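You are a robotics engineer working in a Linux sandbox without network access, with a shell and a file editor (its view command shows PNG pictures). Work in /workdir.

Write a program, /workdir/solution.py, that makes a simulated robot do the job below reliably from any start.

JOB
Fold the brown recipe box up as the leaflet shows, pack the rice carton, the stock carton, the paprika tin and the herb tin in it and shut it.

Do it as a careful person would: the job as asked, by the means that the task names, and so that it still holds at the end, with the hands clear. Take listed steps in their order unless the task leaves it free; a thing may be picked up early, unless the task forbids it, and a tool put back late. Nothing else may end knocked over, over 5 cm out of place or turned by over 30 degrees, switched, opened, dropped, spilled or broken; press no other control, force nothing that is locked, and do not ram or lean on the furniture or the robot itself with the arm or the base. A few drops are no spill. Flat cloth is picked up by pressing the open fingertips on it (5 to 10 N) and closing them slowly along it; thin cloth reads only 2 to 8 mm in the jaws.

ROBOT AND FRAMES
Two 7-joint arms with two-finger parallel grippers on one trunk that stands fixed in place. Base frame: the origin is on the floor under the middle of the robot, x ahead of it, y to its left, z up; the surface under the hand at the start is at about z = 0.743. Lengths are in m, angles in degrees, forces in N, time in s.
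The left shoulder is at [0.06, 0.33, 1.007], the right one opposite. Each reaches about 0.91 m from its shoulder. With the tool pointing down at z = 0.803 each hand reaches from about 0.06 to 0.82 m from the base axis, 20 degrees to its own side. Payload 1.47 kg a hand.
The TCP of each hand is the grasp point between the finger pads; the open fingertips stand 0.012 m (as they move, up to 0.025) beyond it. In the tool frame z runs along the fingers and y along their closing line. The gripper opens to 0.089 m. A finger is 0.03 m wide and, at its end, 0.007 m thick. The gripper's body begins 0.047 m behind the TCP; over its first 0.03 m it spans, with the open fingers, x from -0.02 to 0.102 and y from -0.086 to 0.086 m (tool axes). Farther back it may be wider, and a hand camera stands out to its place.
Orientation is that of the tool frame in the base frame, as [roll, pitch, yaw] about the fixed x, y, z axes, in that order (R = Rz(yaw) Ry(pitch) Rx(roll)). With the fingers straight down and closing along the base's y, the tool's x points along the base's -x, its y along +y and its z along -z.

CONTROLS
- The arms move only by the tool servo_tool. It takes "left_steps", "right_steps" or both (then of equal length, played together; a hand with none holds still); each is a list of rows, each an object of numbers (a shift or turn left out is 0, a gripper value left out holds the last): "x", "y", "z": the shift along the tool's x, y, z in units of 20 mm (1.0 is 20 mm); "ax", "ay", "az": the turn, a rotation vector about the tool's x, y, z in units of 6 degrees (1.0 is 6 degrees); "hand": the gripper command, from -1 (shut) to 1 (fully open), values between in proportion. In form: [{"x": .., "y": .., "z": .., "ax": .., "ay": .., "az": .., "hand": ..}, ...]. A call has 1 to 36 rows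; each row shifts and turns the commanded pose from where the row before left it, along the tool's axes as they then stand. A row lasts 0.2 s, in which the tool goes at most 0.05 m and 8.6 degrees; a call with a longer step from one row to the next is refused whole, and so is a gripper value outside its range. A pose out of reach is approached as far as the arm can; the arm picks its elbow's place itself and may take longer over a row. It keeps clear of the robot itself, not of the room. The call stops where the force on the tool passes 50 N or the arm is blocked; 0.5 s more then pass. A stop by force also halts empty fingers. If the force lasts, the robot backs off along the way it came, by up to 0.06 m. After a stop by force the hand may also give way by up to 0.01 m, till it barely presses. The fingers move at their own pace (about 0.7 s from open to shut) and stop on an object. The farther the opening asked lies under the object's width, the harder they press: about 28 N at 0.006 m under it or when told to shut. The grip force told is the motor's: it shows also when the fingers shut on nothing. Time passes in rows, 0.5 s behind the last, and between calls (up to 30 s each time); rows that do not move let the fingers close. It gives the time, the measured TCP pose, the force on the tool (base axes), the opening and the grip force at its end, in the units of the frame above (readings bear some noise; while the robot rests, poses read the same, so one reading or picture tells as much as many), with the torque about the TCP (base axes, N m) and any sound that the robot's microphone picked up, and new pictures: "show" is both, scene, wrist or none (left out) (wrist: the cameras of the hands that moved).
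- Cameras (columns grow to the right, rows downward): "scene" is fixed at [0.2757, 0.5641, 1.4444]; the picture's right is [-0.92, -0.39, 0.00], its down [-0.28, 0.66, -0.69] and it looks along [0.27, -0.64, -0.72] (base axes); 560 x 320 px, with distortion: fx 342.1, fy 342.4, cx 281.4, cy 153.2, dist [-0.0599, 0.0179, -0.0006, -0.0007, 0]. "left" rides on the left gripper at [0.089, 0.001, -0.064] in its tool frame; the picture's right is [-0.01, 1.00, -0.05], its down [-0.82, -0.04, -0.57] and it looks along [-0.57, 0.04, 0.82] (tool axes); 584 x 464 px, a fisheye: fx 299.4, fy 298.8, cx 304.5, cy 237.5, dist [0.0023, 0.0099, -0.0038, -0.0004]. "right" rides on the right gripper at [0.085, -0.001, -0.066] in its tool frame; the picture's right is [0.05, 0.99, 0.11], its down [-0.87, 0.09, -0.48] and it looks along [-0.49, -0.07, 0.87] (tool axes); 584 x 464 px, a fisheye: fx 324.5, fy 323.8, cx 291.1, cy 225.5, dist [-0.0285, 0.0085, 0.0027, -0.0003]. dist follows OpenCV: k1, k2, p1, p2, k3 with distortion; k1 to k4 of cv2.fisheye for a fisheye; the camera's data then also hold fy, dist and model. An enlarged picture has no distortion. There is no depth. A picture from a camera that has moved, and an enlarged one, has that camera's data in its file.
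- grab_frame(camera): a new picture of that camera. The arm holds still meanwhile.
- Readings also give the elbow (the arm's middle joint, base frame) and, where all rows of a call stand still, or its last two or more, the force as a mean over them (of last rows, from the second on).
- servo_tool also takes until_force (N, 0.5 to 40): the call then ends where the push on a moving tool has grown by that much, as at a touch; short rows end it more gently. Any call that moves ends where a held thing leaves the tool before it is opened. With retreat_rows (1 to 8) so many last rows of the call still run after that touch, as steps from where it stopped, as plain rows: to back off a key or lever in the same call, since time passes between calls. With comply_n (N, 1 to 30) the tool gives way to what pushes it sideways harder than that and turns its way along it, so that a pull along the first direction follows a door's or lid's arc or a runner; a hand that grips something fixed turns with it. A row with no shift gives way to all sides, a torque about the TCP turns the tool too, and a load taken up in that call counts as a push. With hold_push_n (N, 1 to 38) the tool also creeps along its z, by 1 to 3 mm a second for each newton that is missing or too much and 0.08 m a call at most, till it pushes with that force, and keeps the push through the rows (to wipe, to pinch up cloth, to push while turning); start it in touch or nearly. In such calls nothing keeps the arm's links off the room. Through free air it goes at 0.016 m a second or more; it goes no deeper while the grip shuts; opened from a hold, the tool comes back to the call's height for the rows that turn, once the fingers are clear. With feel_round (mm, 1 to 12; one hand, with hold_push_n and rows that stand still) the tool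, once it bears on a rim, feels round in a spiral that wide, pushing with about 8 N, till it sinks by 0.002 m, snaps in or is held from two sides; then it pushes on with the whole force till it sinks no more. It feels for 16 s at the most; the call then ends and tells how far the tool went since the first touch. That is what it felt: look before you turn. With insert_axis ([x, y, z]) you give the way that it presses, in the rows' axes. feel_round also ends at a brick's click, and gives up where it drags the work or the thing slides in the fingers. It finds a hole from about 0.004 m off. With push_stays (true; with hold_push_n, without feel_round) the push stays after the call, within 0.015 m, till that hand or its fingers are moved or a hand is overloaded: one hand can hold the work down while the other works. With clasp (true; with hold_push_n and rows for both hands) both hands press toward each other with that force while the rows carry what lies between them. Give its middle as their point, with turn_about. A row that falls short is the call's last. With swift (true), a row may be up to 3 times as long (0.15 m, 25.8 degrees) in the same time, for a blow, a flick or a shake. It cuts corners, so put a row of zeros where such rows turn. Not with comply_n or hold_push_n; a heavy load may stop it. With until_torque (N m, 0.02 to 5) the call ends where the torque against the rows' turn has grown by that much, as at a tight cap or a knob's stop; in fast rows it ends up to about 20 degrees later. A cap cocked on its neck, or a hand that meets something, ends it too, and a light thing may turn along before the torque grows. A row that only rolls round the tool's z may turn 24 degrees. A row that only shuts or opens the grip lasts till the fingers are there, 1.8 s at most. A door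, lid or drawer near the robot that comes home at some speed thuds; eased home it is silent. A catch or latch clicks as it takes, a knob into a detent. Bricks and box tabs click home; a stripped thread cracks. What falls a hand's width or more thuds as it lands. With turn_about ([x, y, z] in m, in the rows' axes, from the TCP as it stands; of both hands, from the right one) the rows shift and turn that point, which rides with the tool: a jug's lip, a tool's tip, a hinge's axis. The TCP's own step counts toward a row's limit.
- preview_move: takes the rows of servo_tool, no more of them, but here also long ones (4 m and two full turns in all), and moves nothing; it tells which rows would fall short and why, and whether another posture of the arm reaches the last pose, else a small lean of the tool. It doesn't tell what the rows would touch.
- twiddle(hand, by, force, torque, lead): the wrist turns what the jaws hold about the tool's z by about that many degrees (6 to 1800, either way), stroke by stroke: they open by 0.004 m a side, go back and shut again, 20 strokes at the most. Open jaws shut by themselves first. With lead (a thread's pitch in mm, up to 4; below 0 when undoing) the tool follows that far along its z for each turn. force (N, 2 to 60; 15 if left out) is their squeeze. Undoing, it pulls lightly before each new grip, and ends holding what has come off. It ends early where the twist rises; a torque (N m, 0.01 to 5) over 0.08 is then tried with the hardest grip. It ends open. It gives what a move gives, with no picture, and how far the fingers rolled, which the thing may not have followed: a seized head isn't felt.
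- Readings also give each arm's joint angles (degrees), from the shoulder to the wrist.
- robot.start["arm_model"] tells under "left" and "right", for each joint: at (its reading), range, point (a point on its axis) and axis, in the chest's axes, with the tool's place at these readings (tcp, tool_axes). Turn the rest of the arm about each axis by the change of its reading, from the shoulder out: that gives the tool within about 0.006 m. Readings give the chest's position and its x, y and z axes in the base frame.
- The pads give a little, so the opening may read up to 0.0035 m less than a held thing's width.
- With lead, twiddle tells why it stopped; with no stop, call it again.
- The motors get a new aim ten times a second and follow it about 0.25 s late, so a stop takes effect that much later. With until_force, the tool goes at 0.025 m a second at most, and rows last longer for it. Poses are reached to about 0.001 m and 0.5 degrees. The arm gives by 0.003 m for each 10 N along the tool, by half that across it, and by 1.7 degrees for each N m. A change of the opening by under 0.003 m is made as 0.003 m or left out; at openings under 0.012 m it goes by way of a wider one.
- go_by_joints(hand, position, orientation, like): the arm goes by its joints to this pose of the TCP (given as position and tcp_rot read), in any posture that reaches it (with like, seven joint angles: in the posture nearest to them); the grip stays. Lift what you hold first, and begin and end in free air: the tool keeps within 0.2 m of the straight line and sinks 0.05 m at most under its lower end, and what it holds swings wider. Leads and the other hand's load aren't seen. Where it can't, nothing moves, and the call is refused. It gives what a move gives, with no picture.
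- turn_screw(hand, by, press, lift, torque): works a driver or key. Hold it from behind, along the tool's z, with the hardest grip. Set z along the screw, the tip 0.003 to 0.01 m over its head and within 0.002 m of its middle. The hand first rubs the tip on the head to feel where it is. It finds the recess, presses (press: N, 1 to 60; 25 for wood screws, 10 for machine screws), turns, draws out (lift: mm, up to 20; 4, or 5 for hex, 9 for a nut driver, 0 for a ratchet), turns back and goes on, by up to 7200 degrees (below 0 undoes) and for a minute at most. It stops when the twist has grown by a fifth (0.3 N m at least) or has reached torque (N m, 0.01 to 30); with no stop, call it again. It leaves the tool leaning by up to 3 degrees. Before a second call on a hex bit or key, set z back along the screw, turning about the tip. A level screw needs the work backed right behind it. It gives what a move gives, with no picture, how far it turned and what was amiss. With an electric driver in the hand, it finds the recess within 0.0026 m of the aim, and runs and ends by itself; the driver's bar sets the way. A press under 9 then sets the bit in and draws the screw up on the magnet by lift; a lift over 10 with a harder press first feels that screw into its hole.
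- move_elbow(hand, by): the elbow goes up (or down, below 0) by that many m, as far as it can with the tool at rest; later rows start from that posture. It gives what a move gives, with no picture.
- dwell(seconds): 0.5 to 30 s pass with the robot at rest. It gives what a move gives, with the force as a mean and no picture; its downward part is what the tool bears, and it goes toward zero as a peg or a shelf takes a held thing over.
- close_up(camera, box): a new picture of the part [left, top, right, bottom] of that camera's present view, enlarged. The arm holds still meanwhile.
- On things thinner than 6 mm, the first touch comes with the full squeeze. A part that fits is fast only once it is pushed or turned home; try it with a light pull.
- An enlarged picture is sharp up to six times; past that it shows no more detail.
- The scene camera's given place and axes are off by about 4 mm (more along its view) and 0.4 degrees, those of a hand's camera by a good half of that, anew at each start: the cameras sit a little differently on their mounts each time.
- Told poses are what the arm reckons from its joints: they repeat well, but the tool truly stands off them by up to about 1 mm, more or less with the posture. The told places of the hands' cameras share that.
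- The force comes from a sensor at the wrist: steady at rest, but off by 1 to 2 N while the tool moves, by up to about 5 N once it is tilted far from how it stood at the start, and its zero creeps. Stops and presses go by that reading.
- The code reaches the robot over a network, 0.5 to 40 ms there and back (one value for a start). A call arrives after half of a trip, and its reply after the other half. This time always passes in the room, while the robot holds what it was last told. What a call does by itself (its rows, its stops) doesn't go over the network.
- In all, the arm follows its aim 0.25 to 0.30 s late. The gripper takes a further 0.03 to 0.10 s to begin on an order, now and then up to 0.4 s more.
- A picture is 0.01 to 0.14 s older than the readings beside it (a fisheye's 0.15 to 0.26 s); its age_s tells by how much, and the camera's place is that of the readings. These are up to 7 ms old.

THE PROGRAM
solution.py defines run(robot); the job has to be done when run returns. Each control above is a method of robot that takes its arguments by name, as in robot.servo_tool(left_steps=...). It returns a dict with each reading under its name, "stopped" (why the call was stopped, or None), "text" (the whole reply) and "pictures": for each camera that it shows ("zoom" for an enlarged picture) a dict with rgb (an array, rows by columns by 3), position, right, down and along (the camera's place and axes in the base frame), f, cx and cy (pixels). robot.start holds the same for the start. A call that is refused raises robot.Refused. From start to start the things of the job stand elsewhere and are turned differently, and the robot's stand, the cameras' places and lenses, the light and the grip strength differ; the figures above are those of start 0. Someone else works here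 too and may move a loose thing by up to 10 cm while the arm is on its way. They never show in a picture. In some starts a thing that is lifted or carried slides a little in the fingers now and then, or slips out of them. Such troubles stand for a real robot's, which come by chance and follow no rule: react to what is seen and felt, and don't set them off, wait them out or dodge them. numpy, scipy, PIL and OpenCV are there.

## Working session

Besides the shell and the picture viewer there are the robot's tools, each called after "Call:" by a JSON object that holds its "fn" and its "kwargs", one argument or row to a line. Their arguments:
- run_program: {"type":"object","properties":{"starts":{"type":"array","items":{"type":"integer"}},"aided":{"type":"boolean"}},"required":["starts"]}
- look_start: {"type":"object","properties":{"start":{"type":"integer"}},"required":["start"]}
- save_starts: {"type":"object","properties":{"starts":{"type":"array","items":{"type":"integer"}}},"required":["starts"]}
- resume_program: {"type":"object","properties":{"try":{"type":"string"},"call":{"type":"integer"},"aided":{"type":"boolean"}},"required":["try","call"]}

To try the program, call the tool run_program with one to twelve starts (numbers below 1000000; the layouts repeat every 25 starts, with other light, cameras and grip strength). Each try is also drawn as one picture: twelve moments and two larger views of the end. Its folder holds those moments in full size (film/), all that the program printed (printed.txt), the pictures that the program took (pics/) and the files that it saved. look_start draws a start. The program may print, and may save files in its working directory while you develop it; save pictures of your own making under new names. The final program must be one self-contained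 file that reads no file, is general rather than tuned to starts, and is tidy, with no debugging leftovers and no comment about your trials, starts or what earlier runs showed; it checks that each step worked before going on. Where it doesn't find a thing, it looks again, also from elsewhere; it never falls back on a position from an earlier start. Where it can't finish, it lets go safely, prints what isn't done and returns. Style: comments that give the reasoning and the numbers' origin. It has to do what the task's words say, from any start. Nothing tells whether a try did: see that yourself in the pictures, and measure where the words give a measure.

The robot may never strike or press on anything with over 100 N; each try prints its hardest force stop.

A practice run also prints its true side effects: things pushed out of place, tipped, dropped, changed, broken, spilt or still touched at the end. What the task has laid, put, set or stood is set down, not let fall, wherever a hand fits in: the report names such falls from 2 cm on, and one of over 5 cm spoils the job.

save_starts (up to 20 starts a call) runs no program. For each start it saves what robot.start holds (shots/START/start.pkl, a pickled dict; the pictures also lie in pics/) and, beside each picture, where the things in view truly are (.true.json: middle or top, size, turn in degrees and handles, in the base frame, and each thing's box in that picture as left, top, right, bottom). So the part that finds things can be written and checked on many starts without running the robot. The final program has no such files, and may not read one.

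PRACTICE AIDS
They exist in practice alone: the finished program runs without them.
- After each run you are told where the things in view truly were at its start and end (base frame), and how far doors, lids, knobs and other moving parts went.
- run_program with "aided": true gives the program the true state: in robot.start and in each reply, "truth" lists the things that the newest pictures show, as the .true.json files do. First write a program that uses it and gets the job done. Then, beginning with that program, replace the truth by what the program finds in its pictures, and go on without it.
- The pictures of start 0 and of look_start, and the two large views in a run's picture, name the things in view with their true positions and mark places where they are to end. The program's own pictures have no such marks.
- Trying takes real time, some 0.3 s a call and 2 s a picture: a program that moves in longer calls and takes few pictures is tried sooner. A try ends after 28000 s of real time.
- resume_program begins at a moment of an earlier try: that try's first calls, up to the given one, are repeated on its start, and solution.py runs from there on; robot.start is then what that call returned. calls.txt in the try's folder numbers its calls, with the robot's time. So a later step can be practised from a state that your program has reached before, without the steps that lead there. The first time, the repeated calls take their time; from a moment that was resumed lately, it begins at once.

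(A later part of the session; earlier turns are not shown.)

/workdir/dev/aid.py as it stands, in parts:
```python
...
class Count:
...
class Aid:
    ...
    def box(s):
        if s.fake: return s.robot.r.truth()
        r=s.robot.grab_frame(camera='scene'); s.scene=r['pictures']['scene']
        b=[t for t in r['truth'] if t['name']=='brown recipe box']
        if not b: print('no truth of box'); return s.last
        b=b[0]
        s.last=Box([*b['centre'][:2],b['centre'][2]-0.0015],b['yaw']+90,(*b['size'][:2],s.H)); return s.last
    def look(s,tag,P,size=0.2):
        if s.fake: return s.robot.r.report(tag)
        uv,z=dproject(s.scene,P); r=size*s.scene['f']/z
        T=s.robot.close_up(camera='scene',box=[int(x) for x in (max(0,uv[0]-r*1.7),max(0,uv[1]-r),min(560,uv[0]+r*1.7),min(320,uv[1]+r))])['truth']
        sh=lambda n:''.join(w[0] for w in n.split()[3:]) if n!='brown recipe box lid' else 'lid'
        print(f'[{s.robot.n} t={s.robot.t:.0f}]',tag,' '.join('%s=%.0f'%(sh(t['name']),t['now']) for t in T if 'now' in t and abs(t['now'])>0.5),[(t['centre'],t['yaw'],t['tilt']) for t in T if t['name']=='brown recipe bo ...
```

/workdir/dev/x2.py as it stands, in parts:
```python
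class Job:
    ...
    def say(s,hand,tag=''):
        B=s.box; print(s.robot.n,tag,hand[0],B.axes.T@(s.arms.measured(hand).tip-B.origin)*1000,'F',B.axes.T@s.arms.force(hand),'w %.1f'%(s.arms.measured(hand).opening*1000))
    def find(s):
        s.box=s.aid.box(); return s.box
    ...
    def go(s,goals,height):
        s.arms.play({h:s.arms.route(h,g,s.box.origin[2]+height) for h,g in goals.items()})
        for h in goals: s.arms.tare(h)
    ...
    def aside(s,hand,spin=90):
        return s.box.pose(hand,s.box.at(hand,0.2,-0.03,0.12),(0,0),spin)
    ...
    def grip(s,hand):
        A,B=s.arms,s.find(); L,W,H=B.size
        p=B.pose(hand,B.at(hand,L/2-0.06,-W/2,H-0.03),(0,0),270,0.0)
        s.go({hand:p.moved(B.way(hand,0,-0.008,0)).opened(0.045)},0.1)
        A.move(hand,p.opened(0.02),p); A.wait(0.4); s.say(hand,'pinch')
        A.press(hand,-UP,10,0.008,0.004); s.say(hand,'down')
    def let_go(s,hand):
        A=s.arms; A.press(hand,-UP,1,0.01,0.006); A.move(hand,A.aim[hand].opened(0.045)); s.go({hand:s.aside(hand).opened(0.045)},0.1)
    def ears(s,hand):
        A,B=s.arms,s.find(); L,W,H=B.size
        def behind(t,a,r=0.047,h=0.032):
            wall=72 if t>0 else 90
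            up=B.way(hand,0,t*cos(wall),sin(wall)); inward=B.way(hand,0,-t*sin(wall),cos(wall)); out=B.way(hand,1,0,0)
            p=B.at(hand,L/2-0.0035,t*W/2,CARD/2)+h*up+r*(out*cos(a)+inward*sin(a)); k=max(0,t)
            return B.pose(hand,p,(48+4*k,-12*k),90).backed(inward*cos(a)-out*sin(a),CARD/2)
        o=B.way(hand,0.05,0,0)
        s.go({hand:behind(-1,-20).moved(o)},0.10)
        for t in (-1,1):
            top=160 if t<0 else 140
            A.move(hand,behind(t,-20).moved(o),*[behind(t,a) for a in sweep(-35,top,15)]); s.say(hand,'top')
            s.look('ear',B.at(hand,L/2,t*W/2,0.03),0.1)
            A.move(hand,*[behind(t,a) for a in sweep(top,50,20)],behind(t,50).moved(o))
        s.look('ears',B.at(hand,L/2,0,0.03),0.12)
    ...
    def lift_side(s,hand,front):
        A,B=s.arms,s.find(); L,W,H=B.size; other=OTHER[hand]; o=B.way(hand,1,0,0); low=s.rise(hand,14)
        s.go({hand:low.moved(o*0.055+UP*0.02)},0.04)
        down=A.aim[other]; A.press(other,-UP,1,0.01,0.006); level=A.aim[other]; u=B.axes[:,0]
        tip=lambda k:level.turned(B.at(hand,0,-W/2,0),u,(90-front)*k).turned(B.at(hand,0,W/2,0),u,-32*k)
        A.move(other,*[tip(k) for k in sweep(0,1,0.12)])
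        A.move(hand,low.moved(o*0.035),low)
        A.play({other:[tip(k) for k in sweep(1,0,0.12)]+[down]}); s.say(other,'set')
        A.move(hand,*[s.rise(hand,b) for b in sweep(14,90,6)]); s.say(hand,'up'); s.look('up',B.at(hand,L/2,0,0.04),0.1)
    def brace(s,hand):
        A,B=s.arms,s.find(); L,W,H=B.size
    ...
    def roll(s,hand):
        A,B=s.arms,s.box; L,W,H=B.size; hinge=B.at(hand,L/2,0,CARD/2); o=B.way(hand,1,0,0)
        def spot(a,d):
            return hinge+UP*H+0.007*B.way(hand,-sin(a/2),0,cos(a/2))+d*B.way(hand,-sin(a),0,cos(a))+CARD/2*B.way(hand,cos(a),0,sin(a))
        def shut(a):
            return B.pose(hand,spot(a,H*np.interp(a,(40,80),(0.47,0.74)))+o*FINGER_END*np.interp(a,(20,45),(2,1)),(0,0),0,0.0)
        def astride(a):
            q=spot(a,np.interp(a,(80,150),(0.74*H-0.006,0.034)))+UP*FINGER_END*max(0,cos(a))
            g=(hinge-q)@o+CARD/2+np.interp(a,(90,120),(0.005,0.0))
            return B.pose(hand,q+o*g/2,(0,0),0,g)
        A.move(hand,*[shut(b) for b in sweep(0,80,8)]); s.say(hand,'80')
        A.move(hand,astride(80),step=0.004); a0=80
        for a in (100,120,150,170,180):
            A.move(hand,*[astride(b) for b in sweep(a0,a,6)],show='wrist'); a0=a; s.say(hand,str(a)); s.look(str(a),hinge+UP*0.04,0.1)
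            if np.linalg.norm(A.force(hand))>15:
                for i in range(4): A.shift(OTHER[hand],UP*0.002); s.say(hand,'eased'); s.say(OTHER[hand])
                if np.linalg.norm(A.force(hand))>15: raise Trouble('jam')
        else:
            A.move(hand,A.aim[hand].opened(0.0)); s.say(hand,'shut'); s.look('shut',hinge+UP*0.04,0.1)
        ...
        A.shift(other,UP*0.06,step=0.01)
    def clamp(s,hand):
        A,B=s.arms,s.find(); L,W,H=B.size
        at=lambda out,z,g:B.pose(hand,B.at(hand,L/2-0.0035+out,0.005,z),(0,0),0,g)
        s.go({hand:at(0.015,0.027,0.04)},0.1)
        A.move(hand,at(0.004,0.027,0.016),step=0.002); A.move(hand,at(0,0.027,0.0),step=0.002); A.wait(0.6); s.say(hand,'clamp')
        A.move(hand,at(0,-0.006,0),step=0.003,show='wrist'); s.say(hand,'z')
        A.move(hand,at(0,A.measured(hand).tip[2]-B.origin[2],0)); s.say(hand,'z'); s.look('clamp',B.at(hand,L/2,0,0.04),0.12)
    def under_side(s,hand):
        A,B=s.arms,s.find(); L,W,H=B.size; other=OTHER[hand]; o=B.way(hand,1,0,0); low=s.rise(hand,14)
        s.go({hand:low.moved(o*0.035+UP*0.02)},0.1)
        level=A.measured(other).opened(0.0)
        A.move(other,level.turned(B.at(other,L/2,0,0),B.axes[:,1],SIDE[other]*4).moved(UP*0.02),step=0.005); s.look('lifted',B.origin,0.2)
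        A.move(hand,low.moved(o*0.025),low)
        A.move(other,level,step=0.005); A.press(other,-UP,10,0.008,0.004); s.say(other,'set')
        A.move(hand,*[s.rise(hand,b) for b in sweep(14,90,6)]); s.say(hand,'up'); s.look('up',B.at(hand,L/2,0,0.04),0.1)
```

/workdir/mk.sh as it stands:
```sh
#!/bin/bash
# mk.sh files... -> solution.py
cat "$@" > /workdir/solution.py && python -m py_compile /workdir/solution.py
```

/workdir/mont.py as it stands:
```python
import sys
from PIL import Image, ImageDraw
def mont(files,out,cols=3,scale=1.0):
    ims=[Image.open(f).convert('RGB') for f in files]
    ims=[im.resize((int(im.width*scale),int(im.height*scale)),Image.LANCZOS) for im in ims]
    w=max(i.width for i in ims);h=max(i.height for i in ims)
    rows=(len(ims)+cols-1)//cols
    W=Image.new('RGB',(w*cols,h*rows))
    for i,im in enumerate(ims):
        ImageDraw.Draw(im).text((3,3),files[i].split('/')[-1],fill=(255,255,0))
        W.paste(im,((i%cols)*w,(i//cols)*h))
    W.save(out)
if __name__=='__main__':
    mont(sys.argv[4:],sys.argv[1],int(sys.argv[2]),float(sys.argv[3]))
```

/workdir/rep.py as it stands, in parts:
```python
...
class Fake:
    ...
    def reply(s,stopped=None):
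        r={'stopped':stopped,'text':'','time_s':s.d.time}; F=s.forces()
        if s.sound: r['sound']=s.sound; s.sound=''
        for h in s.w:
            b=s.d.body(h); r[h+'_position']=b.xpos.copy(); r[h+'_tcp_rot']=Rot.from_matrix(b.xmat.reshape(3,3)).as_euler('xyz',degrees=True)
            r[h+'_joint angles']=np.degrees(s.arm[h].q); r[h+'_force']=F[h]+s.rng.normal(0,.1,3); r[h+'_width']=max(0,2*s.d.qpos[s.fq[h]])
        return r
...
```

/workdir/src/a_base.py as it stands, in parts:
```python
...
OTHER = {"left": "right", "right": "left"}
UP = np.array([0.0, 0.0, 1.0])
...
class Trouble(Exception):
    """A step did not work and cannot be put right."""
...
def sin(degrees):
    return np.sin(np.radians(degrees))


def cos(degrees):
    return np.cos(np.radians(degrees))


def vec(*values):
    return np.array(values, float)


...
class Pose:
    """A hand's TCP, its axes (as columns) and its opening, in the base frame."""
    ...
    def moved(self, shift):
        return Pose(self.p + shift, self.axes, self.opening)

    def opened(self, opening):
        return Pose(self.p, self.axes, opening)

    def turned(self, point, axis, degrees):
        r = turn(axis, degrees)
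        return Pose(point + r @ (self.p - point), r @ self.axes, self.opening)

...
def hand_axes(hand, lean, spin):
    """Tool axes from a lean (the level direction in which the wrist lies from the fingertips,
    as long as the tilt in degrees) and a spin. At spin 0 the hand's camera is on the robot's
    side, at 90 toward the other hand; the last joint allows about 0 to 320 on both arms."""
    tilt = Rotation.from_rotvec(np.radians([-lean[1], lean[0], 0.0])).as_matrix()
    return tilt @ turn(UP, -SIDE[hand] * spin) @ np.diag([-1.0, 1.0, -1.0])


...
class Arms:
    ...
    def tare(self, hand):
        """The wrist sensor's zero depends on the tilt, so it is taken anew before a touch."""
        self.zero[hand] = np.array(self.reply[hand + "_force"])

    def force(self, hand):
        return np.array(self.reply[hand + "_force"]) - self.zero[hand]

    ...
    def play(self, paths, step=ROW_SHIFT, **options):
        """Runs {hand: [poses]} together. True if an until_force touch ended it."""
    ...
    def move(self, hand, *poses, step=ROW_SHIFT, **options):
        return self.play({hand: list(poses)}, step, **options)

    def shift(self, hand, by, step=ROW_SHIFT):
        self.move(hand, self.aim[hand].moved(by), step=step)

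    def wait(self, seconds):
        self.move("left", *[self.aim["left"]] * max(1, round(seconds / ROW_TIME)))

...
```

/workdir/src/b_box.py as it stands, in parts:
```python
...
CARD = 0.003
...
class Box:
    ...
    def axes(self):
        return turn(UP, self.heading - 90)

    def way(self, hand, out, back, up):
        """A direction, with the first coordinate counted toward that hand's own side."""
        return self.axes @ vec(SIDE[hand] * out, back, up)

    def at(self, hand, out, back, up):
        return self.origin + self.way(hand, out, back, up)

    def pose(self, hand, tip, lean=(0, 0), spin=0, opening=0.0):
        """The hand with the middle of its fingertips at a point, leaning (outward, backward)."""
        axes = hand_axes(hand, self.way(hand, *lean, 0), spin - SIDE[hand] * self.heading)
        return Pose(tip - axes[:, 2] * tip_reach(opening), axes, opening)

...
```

Call:
{"fn": "resume_program", "kwargs": {
  "try": "032_start24",
  "call": 138,
  "aided": true
}}

```text
start 24: the program ran to its end; ended at 432 s after 76 calls; force stops 0; side effects: none; picture: runs/033_start24/film.png
truly, at the start (base frame, m): brown recipe box middle [0.54, -0.01, 0.74], turned -92.0 degrees; rice carton middle [0.478, 0.331, 0.754], turned -102.0 degrees; brown recipe box inside top [0.544, -0.01, 0.742], turned -92.0 degrees; stock carton middle [0.523, -0.268, 0.751], turned -84.0 degrees; paprika tin middle [0.677, 0.293, 0.753], turned -62.0 degrees; herb tin middle [0.773, -0.233, 0.753], turned -84.0 degrees; brown recipe box right front ear middle [0.437, -0.138, 0.74], turned to -0.0 degrees (shut 90.0, open 0.0); brown recipe box right outer wall middle [0.536, -0.146, 0.74], turned to 0.0 degrees (shut 90.0, open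 0.0); brown recipe box right wall top middle [0.534, -0.181, 0.74], turned to 0.0 degrees (shut 90.0, open 0.0); brown recipe box front wall middle [0.44, -0.006, 0.74], turned to 0.0 degrees (shut 90.0, open 0.0); brown recipe box right inner wall middle [0.533, -0.215, 0.74], turned to 0.0 degrees (shut 90.0, open 0.0); brown recipe box right back ear middle [0.634, -0.144, 0.74], turned to 0.0 degrees (shut 90.0, open 0.0); brown recipe box left front ear middle [0.445, 0.125, 0.74], turned to -0.0 degrees (shut 90.0, open 0.0); brown recipe box back wall middle [0.64, -0.013, 0.74], turned to -0.0 degrees (shut 90.0, open 0.0); brown recipe box left inner wall middle [0.546, 0.196, 0.74], turned to 0.0 degrees (shut 90.0, open 0.0); brown recipe box left wall top middle [0.545, 0.161, 0.74], turned to 0.0 degrees (shut 90.0, open 0.0)
truly, at the end (base frame, m): brown recipe box middle [0.507, -0.004, 0.74], turned -86.0 degrees; rice carton middle [0.478, 0.331, 0.754], turned -102.0 degrees; brown recipe box inside top [0.511, -0.004, 0.742], turned -86.0 degrees; stock carton middle [0.641, -0.319, 0.751], turned -83.0 degrees; paprika tin middle [0.677, 0.293, 0.753], turned -62.0 degrees; herb tin middle [0.773, -0.233, 0.753], turned -84.0 degrees; brown recipe box right inner wall middle [0.521, -0.203, 0.762], turned to -0.0 degrees (shut 90.0, open 0.0); brown recipe box right front ear middle [0.464, -0.116, 0.779], turned to 75.5 degrees (shut 90.0, open 0.0); brown recipe box left front ear middle [0.449, 0.098, 0.779], turned to 80.1 degrees (shut 90.0, open 0.0); brown recipe box left inner wall middle [0.492, 0.201, 0.74], turned to -0.0 degrees (shut 90.0, open 0.0); brown recipe box right wall top middle [0.519, -0.174, 0.742], turned to 34.7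 degrees (shut 90.0, open 0.0); brown recipe box left wall top middle [0.494, 0.166, 0.74], turned to 0.0 degrees (shut 90.0, open 0.0); brown recipe box left lid wing middle [0.597, 0.119, 0.868], turned to 3.3 degrees (shut 90.0, open 0.0); brown recipe box left back ear middle [0.548, 0.115, 0.776], turned to 59.6 degrees (shut 90.0, open 0.0); brown recipe box right lid wing middle [0.615, -0.113, 0.868], turned to 0.0 degrees (shut 90.0, open 0.0); brown recipe box right back ear middle [0.565, -0.116, 0.776], turned to 61.4 degrees (shut 90.0, open 0.0)
truly, parts that move: brown recipe box right front ear turns from 90 (shut) to 0 (open) degrees: -0 at the start, -0 to 84.1 on the way, 75.5 at the end; brown recipe box right outer wall turns from 90 (shut) to 0 (open) degrees: 0 at the start, 0 to 8.8 on the way, -0 at the end; brown recipe box right wall top turns from 90 (shut) to 0 (open) degrees: 0 at the start, 0 to 34.8 on the way, 34.7 at the end; brown recipe box front wall turns from 90 (shut) to 0 (open) degrees: 0 at the start, 0 to 92 on the way, 70.5 at the end; brown recipe box right inner wall turns from 90 (shut) to 0 (open) degrees: 0 at the start, 0 to 7.5 on the way, -0 at the end; brown recipe box right back ear turns from 90 (shut) to 0 (open) degrees: 0 at the start, 0 to 69.9 on the way, 61.4 at the end; brown recipe box left front ear turns from 90 (shut) to 0 (open) degrees: -0 at the start, -0 to 91.9 on the way, 80.1 at the end; brown recipe box back wall turns from 90 (shut) to 0 (open) degrees: -0 at the start, -0 to 89.8 on the way, 75.8 at the end
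 63.3
[10 t=357] lifted lbe=90 lfe=90 bw=90 llw=3 fw=92 [([0.509, -0.003, 0.766], -86.0, 3)]
13 set l [-99.3   5.4   5.7] F [-2.1 -2.8 10.2] w 3.2
14 up r [118.4  -0.1  99.5] F [ 0.1 -0.2  0. ] w 0.0
[15 t=365] up lbe=91 lfe=91 low=1 rbe=70 rfe=83 bw=90 llw=3 [([0.51, -0.004, 0.74], -86.0, 0)]
16 80 r [60.1 -1.  78.8] F [ 0.4 -0.   0.3] w 0.0
18 100 r [84.  -0.2 63.2] F [0.  0.2 0.3] w 47.6
[19 t=372] 100 lbe=91 lfe=91 low=1 rfe=83 rbe=70 [([0.51, -0.004, 0.74], -86.0, 0)]
20 120 r [85.  -0.1 51.4] F [ 0.5 -0.   0.7] w 39.6
[21 t=374] 120 lbe=91 lfe=91 low=1 rfe=83 rbe=70 rwt=35 [([0.51, -0.004, 0.74], -86.0, 0)]
22 150 r [92.   4.3 45.4] F [ 1.5  2.1 11.2] w 27.2
[23 t=376] 150 lbe=91 lfe=91 low=1 rbe=70 rfe=84 rwt=35 [([0.51, -0.004, 0.74], -86.0, 0)]
24 170 r [97.   2.  34.3] F [0.2 1.8 5.1] w 15.6
[25 t=377] 170 lbe=90 lfe=91 low=1 rbe=70 rfe=77 rwt=35 [([0.51, -0.004, 0.74], -86.0, 0)]
26 180 r [100.1   0.   29.8] F [-0.1  0.   0.2] w 10.0
[27 t=378] 180 lbe=90 lfe=91 rbe=70 low=1 rfe=76 rwt=35 [([0.508, -0.004, 0.74], -87.0, 0)]
28 shut r [100.1  -0.1  30.6] F [-0.1 -0.1  0.3] w 0.0
[29 t=379] shut lbe=90 lfe=91 rbe=70 low=1 rfe=76 rwt=35 [([0.509, -0.004, 0.74], -87.0, 0)]
[37 t=390] lifted rbe=70 rfe=76 rwt=35 bw=76 fw=71 [([0.508, -0.003, 0.74], -87.0, 0)]
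41 set r [99.6  3.5 21.7] F [0.2 0.2 0.2] w 0.0
42 up l [-118.1    0.7   98.5] F [ 0.4 -0.3  0. ] w 0.0
[43 t=399] up rbe=70 rfe=76 rwt=35 lbe=70 llw=3 lfe=83 bw=76 [([0.508, -0.004, 0.74], -87.0, 0)]
44 80 l [-59.8   0.2  78. ] F [ 0.1 -0.  -0.2] w 0.0
46 100 l [-83.9   0.7  63.2] F [ 0.2 -0.1 -0.1] w 47.6
[47 t=405] 100 rbe=70 rfe=76 lfe=83 lbe=70 rwt=35 llw=3 [([0.508, -0.004, 0.74], -87.0, 0)]
48 120 l [-84.9   0.3  49.7] F [ 0.3 -0.2 -0.2] w 39.2
[49 t=407] 120 rbe=70 rfe=76 lbe=70 lfe=83 rwt=35 llw=3 [([0.508, -0.004, 0.74], -87.0, 0)]
50 150 l [-91.3   0.6  37.1] F [ 0.3 -0.2 -0.3] w 26.4
[51 t=408] 150 rbe=70 rfe=76 lbe=70 lfe=82 rwt=35 llw=3 [([0.508, -0.004, 0.74], -86.0, 0)]
52 170 l [-97.1   0.8  30.8] F [ 0.1 -0.1 -0.2] w 15.2
[53 t=410] 170 rbe=70 lbe=70 rfe=76 lfe=81 rwt=35 [([0.507, -0.004, 0.74], -86.0, 0)]
54 180 l [-100.   -0.   30.] F [ 0.4 -0.  -0.1] w 10.0
[55 t=411] 180 rbe=70 lbe=70 rfe=76 lfe=80 rwt=35 [([0.507, -0.004, 0.74], -86.0, 0)]
56 shut l [-100.1   -0.    30.6] F [ 0.3 -0.3 -0.3] w 0.0
[57 t=412] shut rbe=70 lbe=70 rfe=76 lfe=80 rwt=35 [([0.507, -0.004, 0.74], -86.0, 0)]
[76 t=432] end rfe=76 lfe=80 rwt=35 llw=3 lbe=60 rbe=61 [([0.507, -0.004, 0.74], -86.0, 0)]
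```

```bash
cd /workdir && python - <<'E'
s=open('dev/x2.py').read()
s=s.replace("top=160 if t<0 else 140","top=162 if t<0 else 148").replace("""; s.say(hand,'top')
            s.look('ear',B.at(hand,L/2,t*W/2,0.03),0.1)
""","""
            A.wait(15 if t>0 else 1)
""")
s=s.replace("for a in (100,120,150,170,180):","for a in (120,150,180):").replace("s.say(hand,'up'); s.look('up',B.at(hand,L/2,0,0.04),0.1)\n","s.say(hand,'up')\n")
s=s.replace("s.say(hand,'80')\n","s.say(hand,'80')\n        if np.linalg.norm(A.force(hand))<1.3: raise Trouble('no side')\n")
open('dev/x2.py','w').write(s)
E
cat > dev/r4.py <<'E'
def run(robot):
    robot=Count(robot); J=Job(robot); A=J.arms
    z=J.box.origin[2]
    p=Pose(vec(0.521,-0.269,z+0.03),hand_axes('right',(0,0),83),0.07)
    J.go({'right':p},0.08); A.move('right',p.opened(0.036)); J.say('right','stock'); q=p.opened(0.036).moved(vec(0.12,-0.05,0))
    J.go({'right':q},0.03); A.move('right',q.opened(0.07)); A.shift('right',UP*0.08)
    J.grip('left'); J.ears('right'); J.go({'right':J.aside('right')},0.1); J.let_go('left')
    J.grip('right'); J.ears('left'); A.shift('left',J.box.way('left',0.0,-0.05,0))
    J.clamp('left'); J.let_go('right')
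    J.under_side('right'); J.roll('right')
    J.let_go('left'); J.under_side('left'); J.roll('left'); J.let_go('left'); J.let_go('right'); J.look('end',J.box.origin,0.15)
E
./mk.sh src/a_base.py src/b_box.py dev/aid.py dev/x2.py dev/r4.py
```

```text
(no output)
```

Call:
{"fn": "resume_program", "kwargs": {
  "try": "023_start24",
  "call": 86,
  "aided": true
}}

```text
start 24: the program crashed; ended at 416 s after 81 calls; force stops 0; side effects: gift box left front ear is still touched; gift box left back ear is still touched; gift box right roll is still touched; gift box right inner is still touched; picture: runs/034_start24/film.png
truly, at the start (base frame, m): brown recipe box middle [0.54, -0.01, 0.74], turned -92.0 degrees; rice carton middle [0.478, 0.331, 0.754], turned -102.0 degrees; brown recipe box inside top [0.544, -0.01, 0.742], turned -92.0 degrees; stock carton middle [0.523, -0.268, 0.751], turned -84.0 degrees; paprika tin middle [0.677, 0.293, 0.753], turned -62.0 degrees; herb tin middle [0.773, -0.233, 0.753], turned -84.0 degrees; brown recipe box right front ear middle [0.437, -0.138, 0.74], turned to -0.0 degrees (shut 90.0, open 0.0); brown recipe box right outer wall middle [0.536, -0.146, 0.74], turned to 0.0 degrees (shut 90.0, open 0.0); brown recipe box right wall top middle [0.534, -0.181, 0.74], turned to 0.0 degrees (shut 90.0, open 0.0); brown recipe box front wall middle [0.44, -0.006, 0.74], turned to 0.0 degrees (shut 90.0, open 0.0); brown recipe box right inner wall middle [0.533, -0.215, 0.74], turned to 0.0 degrees (shut 90.0, open 0.0); brown recipe box right back ear middle [0.634, -0.144, 0.74], turned to 0.0 degrees (shut 90.0, open 0.0); brown recipe box left front ear middle [0.445, 0.125, 0.74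], turned to -0.0 degrees (shut 90.0, open 0.0); brown recipe box back wall middle [0.64, -0.013, 0.74], turned to -0.0 degrees (shut 90.0, open 0.0); brown recipe box left inner wall middle [0.546, 0.196, 0.74], turned to 0.0 degrees (shut 90.0, open 0.0); brown recipe box left wall top middle [0.545, 0.161, 0.74], turned to 0.0 degrees (shut 90.0, open 0.0)
truly, at the end (base frame, m): brown recipe box middle [0.508, -0.004, 0.741], turned -86.0 degrees; rice carton middle [0.478, 0.331, 0.754], turned -102.0 degrees; brown recipe box inside top [0.512, -0.004, 0.742], turned -86.0 degrees; stock carton middle [0.641, -0.319, 0.751], turned -83.0 degrees; paprika tin middle [0.677, 0.293, 0.753], turned -62.0 degrees; herb tin middle [0.773, -0.233, 0.753], turned -84.0 degrees; brown recipe box right inner wall middle [0.513, -0.074, 0.804], turned to 17.4 degrees (shut 90.0, open 0.0); brown recipe box right wall top middle [0.515, -0.109, 0.804], turned to 78.0 degrees (shut 90.0, open 0.0); brown recipe box left back ear middle [0.54, 0.099, 0.774], turned to 89.7 degrees (shut 90.0, open 0.0); brown recipe box left front ear middle [0.464, 0.094, 0.771], turned to 89.8 degrees (shut 90.0, open 0.0); brown recipe box left outer wall middle [0.499, 0.132, 0.742], turned to 0.8 degrees (shut 90.0, open 0.0); brown recipe box right outer wall middle [0.515, -0.11, 0.772], turned to 86.5 degrees (shut 90.0, open 0.0); brown recipe box right back ear middle [0.555, -0.102, 0.772], turned to 89.2 degrees (shut 90.0, open 0.0); brown recipe box right front ear middle [0.479, -0.107, 0.77], turned to 90.0 degrees (shut 90.0, open 0.0); brown recipe box left wall top middle [0.496, 0.167, 0.743], turned to 0.0 degrees (shut 90.0, open 0.0); brown recipe box right lid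 wing middle [0.592, -0.116, 0.872], turned to 0.0 degrees (shut 90.0, open 0.0)
truly, parts that move: brown recipe box right front ear turns from 90 (shut) to 0 (open) degrees: -0 at the start, -0 to 164.9 on the way, 90 at the end; brown recipe box right outer wall turns from 90 (shut) to 0 (open) degrees: 0 at the start, 0 to 90.4 on the way, 86.5 at the end; brown recipe box right wall top turns from 90 (shut) to 0 (open) degrees: 0 at the start, 0 to 78.3 on the way, 78 at the end; brown recipe box front wall turns from 90 (shut) to 0 (open) degrees: 0 at the start, -4.7 to 119.3 on the way, 91.9 at the end; brown recipe box right inner wall turns from 90 (shut) to 0 (open) degrees: 0 at the start, 0 to 17.4 on the way, 17.4 at the end; brown recipe box right back ear turns from 90 (shut) to 0 (open) degrees: 0 at the start, -0.6 to 144.9 on the way, 89.2 at the end; brown recipe box left front ear turns from 90 (shut) to 0 (open) degrees: -0 at the start, -0 to 164.7 on the way, 89.8 at the end; brown recipe box back wall turns from 90 (shut) to 0 (open) degrees: -0 at the start, -0.9 to 134.5 on the way, 86.6 at the end
3 stock r [266.5  -1.9  10.4] F [-0.2  0.2  0.5] w 63.3
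10 pinch l [-43.9 -67.4  33.6] F [-0.5 -0.1  1.7] w 2.7
11 down l [-43.6 -67.2  33.5] F [-2.7 -2.1  8.9] w 2.7
[22 t=311] ears fw=90 rbe=86 rfe=90 [([0.506, -0.004, 0.74], -86.0, 0)]
33 pinch r [ 44.9 -68.7  33.9] F [ 0.4 -0.5  2.6] w 2.7
34 down r [ 44.8 -68.5  33.9] F [ 1.7 -2.5  9.4] w 2.7
[45 t=366] ears fw=90 rfe=90 lbe=84 rbe=86 llw=3 lfe=90 [([0.508, -0.005, 0.74], -86.0, 0)]
51 clamp l [-101.     4.5   28.5] F [-0.7 -0.8  2.7] w 2.7
52 z l [-97.5   6.    7.2] F [-1.5 -6.9 23.7] w 3.2
53 z l [-100.7    4.7    7.7] F [ 0.3 -0.3  1.2] w 3.2
[54 t=380] clamp lbe=90 lfe=90 fw=91 rfe=90 bw=86 rbe=86 llw=3 [([0.507, -0.005, 0.741], -86.0, 0)]
[67 t=396] lifted lbe=90 lfe=90 bw=86 llw=3 fw=91 [([0.507, -0.004, 0.767], -86.0, 3)]
72 set l [-99.8   6.8   5.1] F [-1.3 -1.8  8.7] w 3.2
73 up r [118.5  -0.7 100. ] F [ 0.9 -0.3  0.4] w 0.0
74 80 r [59.8 -0.2 80.8] F [ 0.8 -0.4  1.9] w 0.0
76 120 r [83.   0.7 65.6] F [  1.9 -10.7  26. ] w 42.0
[77 t=413] 120 riw=17 rwt=78 lbe=91 lfe=91 low=1 row=86 rbe=89 rfe=90 [([0.508, -0.004, 0.74], -86.0, 0)]
78 eased r [83.   0.8 65.6] F [  1.8 -10.5  25.8] w 42.0
78  l [-99.9   7.2   5. ] F [0.9 1.1 5.3] w 3.2
79 eased r [82.6  1.6 65.6] F [ 1.5 -8.6 24.8] w 42.0
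79  l [-101.3    6.5    4.9] F [0.5 3.4 1.2] w 3.2
80 eased r [82.4  1.6 65.6] F [ 1.  -8.4 25.3] w 42.0
80  l [-101.7    6.3    5.1] F [0.6 4.  0.5] w 3.2
81 eased r [82.3  1.7 65.7] F [ 1.  -8.2 25.3] w 42.0
81  l [-101.9    6.5    6.4] F [0.5 3.7 0.2] w 3.2
Traceback (most recent call last):
  File "solution.py", line 514, in run
    J.under_side('right'); J.roll('right')
                           ~~~~~~^^^^^^^^^
  File "solution.py", line 480, in roll
    if np.linalg.norm(A.force(hand))>15: raise Trouble('jam')
                                         ^^^^^^^^^^^^^^^^^^^^
<run_path>.Trouble: jam
```

```bash
cd /workdir && R=runs/034_start24/pics; W=($(ls $R/*right.png)); V=($(ls runs/028_start24/pics/*left.png)); python mont.py v/a.png 2 1.0 ${W[-1]} ${V[-2]}
```

```text
(no output)
```

View /workdir/v/a.png

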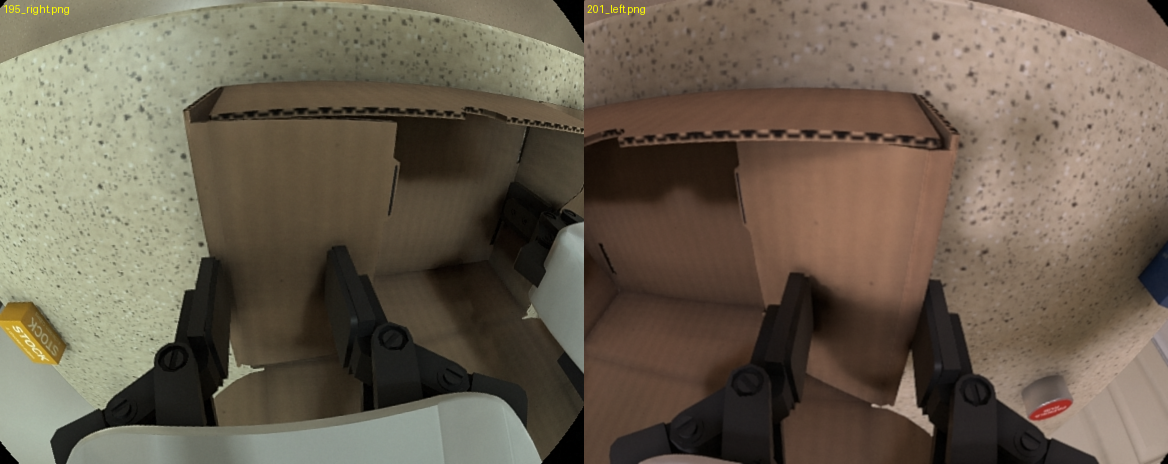

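```bash
cd /workdir
python - <<'E'
s=open('dev/x2.py').read()
s=s.replace("""        A.move(hand,at(0,-0.006,0),step=0.003,show='wrist'); s.say(hand,'z')
""","""        s.draw(hand)
    def draw(s,hand):
        A,B=s.arms,s.box; L,W,H=B.size; other=OTHER[hand]
        at=lambda out,z,g:B.pose(hand,B.at(hand,L/2-0.0035+out,0.005,z),(0,0),0,g)
        A.play({hand:[at(0,-0.006,0)],other:[A.aim[other].turned(B.at(hand,0,-W/2,0),B.axes[:,0],6)]},step=0.003); s.say(hand,'z')
""")
s=s.replace("""                for i in range(4): A.shift(OTHER[hand],UP*0.002); s.say(hand,'eased'); s.say(OTHER[hand])
""","")
open('dev/x2.py','w').write(s)
E
cat > dev/r4.py <<'E'
def run(robot):
    robot=Count(robot); J=Job(robot); A=J.arms
    A.aim['right']=A.aim['right'].opened(0.0).moved(-UP*0.003); A.zero['right']=np.array(A.reply['right_force'])-UP*8
    A.aim['left']=A.aim['left'].opened(0.0)
    J.draw('left'); J.let_go('right')
    J.under_side('right'); J.roll('right')
    J.let_go('left'); J.under_side('left'); J.roll('left'); J.let_go('left'); J.let_go('right'); J.look('end',J.box.origin,0.15)
E
./mk.sh src/a_base.py src/b_box.py dev/aid.py dev/x2.py dev/r4.py
```

```text
(no output)
```

Call:
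{"fn": "resume_program", "kwargs": {
  "try": "034_start24",
  "call": 137,
  "aided": true
}}

```text
start 24: the program crashed; ended at 414 s after 26 calls; force stops 0; side effects: gift box left front ear is still touched; gift box left back ear is still touched; gift box right roll is still touched; gift box right inner is still touched; picture: runs/035_start24/film.png
truly, at the start (base frame, m): brown recipe box middle [0.54, -0.01, 0.74], turned -92.0 degrees; rice carton middle [0.478, 0.331, 0.754], turned -102.0 degrees; brown recipe box inside top [0.544, -0.01, 0.742], turned -92.0 degrees; stock carton middle [0.523, -0.268, 0.751], turned -84.0 degrees; paprika tin middle [0.677, 0.293, 0.753], turned -62.0 degrees; herb tin middle [0.773, -0.233, 0.753], turned -84.0 degrees; brown recipe box right front ear middle [0.437, -0.138, 0.74], turned to -0.0 degrees (shut 90.0, open 0.0); brown recipe box right outer wall middle [0.536, -0.146, 0.74], turned to 0.0 degrees (shut 90.0, open 0.0); brown recipe box right wall top middle [0.534, -0.181, 0.74], turned to 0.0 degrees (shut 90.0, open 0.0); brown recipe box front wall middle [0.44, -0.006, 0.74], turned to 0.0 degrees (shut 90.0, open 0.0); brown recipe box right inner wall middle [0.533, -0.215, 0.74], turned to 0.0 degrees (shut 90.0, open 0.0); brown recipe box right back ear middle [0.634, -0.144, 0.74], turned to 0.0 degrees (shut 90.0, open 0.0); brown recipe box left front ear middle [0.445, 0.125, 0.74], turned to -0.0 degrees (shut 90.0, open 0.0); brown recipe box back wall middle [0.64, -0.013, 0.74], turned to -0.0 degrees (shut 90.0, open 0.0); brown recipe box left inner wall middle [0.546, 0.196, 0.74], turned to 0.0 degrees (shut 90.0, open 0.0); brown recipe box left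 wall top middle [0.545, 0.161, 0.74], turned to 0.0 degrees (shut 90.0, open 0.0)
truly, at the end (base frame, m): brown recipe box middle [0.506, -0.004, 0.74], turned -86.0 degrees; rice carton middle [0.478, 0.331, 0.754], turned -102.0 degrees; brown recipe box inside top [0.51, -0.004, 0.742], turned -86.0 degrees; stock carton middle [0.641, -0.319, 0.751], turned -83.0 degrees; paprika tin middle [0.677, 0.293, 0.753], turned -62.0 degrees; herb tin middle [0.773, -0.233, 0.753], turned -84.0 degrees; brown recipe box right wall top middle [0.513, -0.104, 0.804], turned to 86.0 degrees (shut 90.0, open 0.0); brown recipe box left back ear middle [0.541, 0.099, 0.774], turned to 91.0 degrees (shut 90.0, open 0.0); brown recipe box right inner wall middle [0.51, -0.07, 0.799], turned to 13.1 degrees (shut 90.0, open 0.0); brown recipe box left front ear middle [0.463, 0.094, 0.77], turned to 91.1 degrees (shut 90.0, open 0.0); brown recipe box left outer wall middle [0.498, 0.132, 0.741], turned to 0.8 degrees (shut 90.0, open 0.0); brown recipe box right outer wall middle [0.513, -0.108, 0.772], turned to 90.7 degrees (shut 90.0, open 0.0); brown recipe box right front ear middle [0.475, -0.103, 0.77], turned to 97.9 degrees (shut 90.0, open 0.0); brown recipe box right back ear middle [0.553, -0.099, 0.773], turned to 95.6 degrees (shut 90.0, open 0.0); brown recipe box left wall top middle [0.496, 0.167, 0.741], turned to 0.1 degrees (shut 90.0, open 0.0); brown recipe box right lid wing middle [0.595, -0.115, 0.871], turned to 0.0 degrees (shut 90.0, open 0.0)
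truly, parts that move: brown recipe box right front ear turns from 90 (shut) to 0 (open) degrees: -0 at the start, -0 to 164.9 on the way, 97.9 at the end; brown recipe box right outer wall turns from 90 (shut) to 0 (open) degrees: 0 at the start, 0 to 90.7 on the way, 90.7 at the end; brown recipe box right wall top turns from 90 (shut) to 0 (open) degrees: 0 at the start, 0 to 86 on the way, 86 at the end; brown recipe box front wall turns from 90 (shut) to 0 (open) degrees: 0 at the start, 0 to 91.9 on the way, 90.8 at the end; brown recipe box right inner wall turns from 90 (shut) to 0 (open) degrees: 0 at the start, 0 to 13.1 on the way, 13.1 at the end; brown recipe box right back ear turns from 90 (shut) to 0 (open) degrees: 0 at the start, -0.6 to 144.2 on the way, 95.6 at the end; brown recipe box left front ear turns from 90 (shut) to 0 (open) degrees: -0 at the start, -0 to 164.6 on the way, 91.1 at the end; brown recipe box back wall turns from 90 (shut) to 0 (open) degrees: -0 at the start, -0 to 84.1 on the way, 84.1 at the end
2 z l [-96.3   7.5   8.9] F [-2.  -6.9 24.5] w 3.2
3 z l [-99.4   5.5  12.5] F [ 0.2 -0.7  7. ] w 3.2
[4 t=381] clamp lbe=90 lfe=91 fw=90 rfe=90 bw=83 llw=3 rbe=85 [([0.505, -0.005, 0.743], -87.0, 2)]
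[17 t=398] lifted lbe=90 lfe=90 low=1 bw=83 llw=3 fw=90 [([0.505, -0.004, 0.768], -86.0, 4)]
21 set l [-98.2   8.5   9.3] F [-1.1 -1.6  8.7] w 3.2
22 up r [118.5  -1.8  99.9] F [ 1.1 -0.4  0.1] w 0.0
23 80 r [60.4 -2.2 79.8] F [ 1.5 -0.   1.5] w 0.0
25 120 r [87.8 -0.4 62.2] F [ 6.8 -7.5 21.1] w 43.6
[26 t=414] 120 rwt=86 lbe=91 riw=13 lfe=91 low=1 row=91 rfe=98 rbe=96 [([0.506, -0.004, 0.74], -86.0, 0)]
Traceback (most recent call last):
  File "solution.py", line 513, in run
    J.under_side('right'); J.roll('right')
                           ~~~~~~^^^^^^^^^
  File "solution.py", line 479, in roll
    if np.linalg.norm(A.force(hand))>15: raise Trouble('jam')
                                         ^^^^^^^^^^^^^^^^^^^^
<run_path>.Trouble: jam
```

```bash
cd /workdir && python - <<'E'
s=open('dev/x2.py').read()
a=s.index('    def clamp(s,hand):'); b=s.index('    def under_side(s,hand):')
s=s[:a]+'''    def nudge(s,hand):
        A,B=s.arms,s.find(); L,W,H=B.size
        def at(a,g):
            return B.pose(hand,B.at(hand,L/2-0.002,W/2-0.06*cos(50-a),0.06*sin(50-a)-0.018),(0,0),0,g)
        s.go({hand:at(0,0.025)},0.1); A.move(hand,at(0,0))
        A.move(hand,*[at(a,0) for a in (7,14,21,15,9)],step=0.004); s.say(hand,'nudged'); A.move(hand,at(9,0.025))
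    def clamp(s,hand,drop=0.013):
        A,B=s.arms,s.find(); L,W,H=B.size; s.look('before',B.at(hand,L/2,0,0.04),0.12)
        at=lambda z,g:B.pose(hand,B.at(hand,L/2-0.0035,0,z),(0,0),0,g)
        A.move(hand,at(CARD+drop,0.025)); A.tare(hand); A.move(hand,at(CARD+drop,0.0)); s.say(hand,'clamp')
        A.move(hand,at(CARD+0.003,0),step=0.003); s.say(hand,'z')
        A.move(hand,at(-0.006,0),step=0.003,show='wrist'); s.say(hand,'z'); s.look('clamp',B.at(hand,L/2,0,0.04),0.12)
'''+s[b:]
open('dev/x2.py','w').write(s)
E
cat > dev/r4.py <<'E'
def run(robot):
    robot=Count(robot); J=Job(robot); A=J.arms
    A.aim['right']=A.aim['right'].opened(0.0).moved(-UP*0.003); A.zero['right']=np.array(A.reply['right_force'])-UP*8
    A.shift('left',J.box.way('left',0.0,-0.05,0))
    J.nudge('left'); J.let_go('right'); J.clamp('left')
    J.under_side('right'); J.roll('right')
    J.let_go('left'); J.under_side('left'); J.roll('left'); J.let_go('left'); J.let_go('right'); J.look('end',J.box.origin,0.15)
E
./mk.sh src/a_base.py src/b_box.py dev/aid.py dev/x2.py dev/r4.py
```

```text
(no output)
```

Call:
{"fn": "resume_program", "kwargs": {
  "try": "034_start24",
  "call": 130,
  "aided": true
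}}

```text
start 24: the program crashed; ended at 414 s after 36 calls; force stops 0; side effects: gift box is still touched; gift box left front ear is still touched; gift box left back ear is still touched; gift box right side is still touched; gift box right inner is still touched; gift box left side is still touched; picture: runs/036_start24/film.png
truly, at the start (base frame, m): brown recipe box middle [0.54, -0.01, 0.74], turned -92.0 degrees; rice carton middle [0.478, 0.331, 0.754], turned -102.0 degrees; brown recipe box inside top [0.544, -0.01, 0.742], turned -92.0 degrees; stock carton middle [0.523, -0.268, 0.751], turned -84.0 degrees; paprika tin middle [0.677, 0.293, 0.753], turned -62.0 degrees; herb tin middle [0.773, -0.233, 0.753], turned -84.0 degrees; brown recipe box right front ear middle [0.437, -0.138, 0.74], turned to -0.0 degrees (shut 90.0, open 0.0); brown recipe box right outer wall middle [0.536, -0.146, 0.74], turned to 0.0 degrees (shut 90.0, open 0.0); brown recipe box right wall top middle [0.534, -0.181, 0.74], turned to 0.0 degrees (shut 90.0, open 0.0); brown recipe box front wall middle [0.44, -0.006, 0.74], turned to 0.0 degrees (shut 90.0, open 0.0); brown recipe box right inner wall middle [0.533, -0.215, 0.74], turned to 0.0 degrees (shut 90.0, open 0.0); brown recipe box right back ear middle [0.634, -0.144, 0.74], turned to 0.0 degrees (shut 90.0, open 0.0); brown recipe box left front ear middle [0.445, 0.125, 0.74], turned to -0.0 degrees (shut 90.0, open 0.0); brown recipe box back wall middle [0.64, -0.013, 0.74], turned to -0.0 degrees (shut 90.0, open 0.0); brown recipe box left inner wall middle [0.546, 0.196, 0.74], turned to 0.0 degrees (shut 90.0, open 0.0); brown recipe box left wall top middle [0.545,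 0.161, 0.74], turned to 0.0 degrees (shut 90.0, open 0.0)
truly, at the end (base frame, m): brown recipe box middle [0.513, -0.006, 0.74], turned -86.0 degrees; rice carton middle [0.478, 0.331, 0.754], turned -102.0 degrees; brown recipe box inside top [0.517, -0.005, 0.742], turned -86.0 degrees; stock carton middle [0.641, -0.319, 0.751], turned -83.0 degrees; paprika tin middle [0.677, 0.293, 0.753], turned -62.0 degrees; herb tin middle [0.773, -0.233, 0.753], turned -84.0 degrees; brown recipe box right wall top middle [0.521, -0.106, 0.804], turned to 78.2 degrees (shut 90.0, open 0.0); brown recipe box right inner wall middle [0.518, -0.072, 0.8], turned to 19.7 degrees (shut 90.0, open 0.0); brown recipe box left back ear middle [0.545, 0.097, 0.773], turned to 91.3 degrees (shut 90.0, open 0.0); brown recipe box left front ear middle [0.464, 0.091, 0.774], turned to 91.4 degrees (shut 90.0, open 0.0); brown recipe box left outer wall middle [0.503, 0.13, 0.74], turned to 0.3 degrees (shut 90.0, open 0.0); brown recipe box right outer wall middle [0.521, -0.109, 0.772], turned to 90.4 degrees (shut 90.0, open 0.0); brown recipe box right front ear middle [0.479, -0.106, 0.774], turned to 96.3 degrees (shut 90.0, open 0.0); brown recipe box right back ear middle [0.56, -0.103, 0.773], turned to 90.0 degrees (shut 90.0, open 0.0); brown recipe box left wall top middle [0.5, 0.165, 0.741], turned to 0.1 degrees (shut 90.0, open 0.0); brown recipe box right lid wing middle [0.599, -0.116, 0.872], turned to 0.0 degrees (shut 90.0, open 0.0)
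truly, parts that move: brown recipe box right front ear turns from 90 (shut) to 0 (open) degrees: -0 at the start, -0 to 164.9 on the way, 96.3 at the end; brown recipe box right outer wall turns from 90 (shut) to 0 (open) degrees: 0 at the start, 0 to 90.6 on the way, 90.4 at the end; brown recipe box right wall top turns from 90 (shut) to 0 (open) degrees: 0 at the start, 0 to 78.2 on the way, 78.2 at the end; brown recipe box front wall turns from 90 (shut) to 0 (open) degrees: 0 at the start, 0 to 90.1 on the way, 82.7 at the end; brown recipe box right inner wall turns from 90 (shut) to 0 (open) degrees: 0 at the start, 0 to 19.7 on the way, 19.7 at the end; brown recipe box right back ear turns from 90 (shut) to 0 (open) degrees: 0 at the start, -0.6 to 144.9 on the way, 90 at the end; brown recipe box left front ear turns from 90 (shut) to 0 (open) degrees: -0 at the start, -0 to 164.7 on the way, 91.4 at the end; brown recipe box back wall turns from 90 (shut) to 0 (open) degrees: -0 at the start, -0 to 86.1 on the way, 85.9 at the end
6 nudged l [-101.9   23.6   21.3] F [-0.8  0.6  1. ] w 3.2
[18 t=389] before lbe=84 lfe=90 llw=3 bw=74 fw=71 rfe=90 [([0.511, -0.004, 0.74], -85.0, 0)]
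20 clamp l [-100.2   -0.5   16.4] F [0.7 0.2 0.1] w 2.7
21 z l [-97.7   0.7  13.2] F [ 0.7 -3.7 11.7] w 3.2
22 z l [-98.3   1.2   2.9] F [-1.1 -4.4 15.8] w 3.2
[23 t=394] clamp lbe=91 lfe=91 bw=86 fw=83 llw=3 [([0.512, -0.005, 0.74], -85.0, 0)]
[27 t=398] lifted lbe=91 lfe=91 bw=86 fw=83 llw=3 [([0.511, -0.005, 0.768], -86.0, 4)]
31 set l [-98.7   1.6   3.1] F [-2.4 -2.6 10. ] w 3.2
32 up r [119.4  -0.3  99.3] F [ 0.9 -0.1  0.5] w 0.0
33 80 r [60.4 -0.3 79.6] F [ 1.5 -0.4  1.9] w 0.0
35 120 r [85.1  0.3 62.6] F [ 1.8 -7.1 20.4] w 42.0
[36 t=414] 120 rwt=78 riw=20 lbe=91 lfe=91 row=90 rfe=96 rbe=90 [([0.513, -0.006, 0.74], -86.0, 0)]
Traceback (most recent call last):
  File "solution.py", line 514, in run
    J.under_side('right'); J.roll('right')
                           ~~~~~~^^^^^^^^^
  File "solution.py", line 479, in roll
    if np.linalg.norm(A.force(hand))>15: raise Trouble('jam')
                                         ^^^^^^^^^^^^^^^^^^^^
<run_path>.Trouble: jam
```

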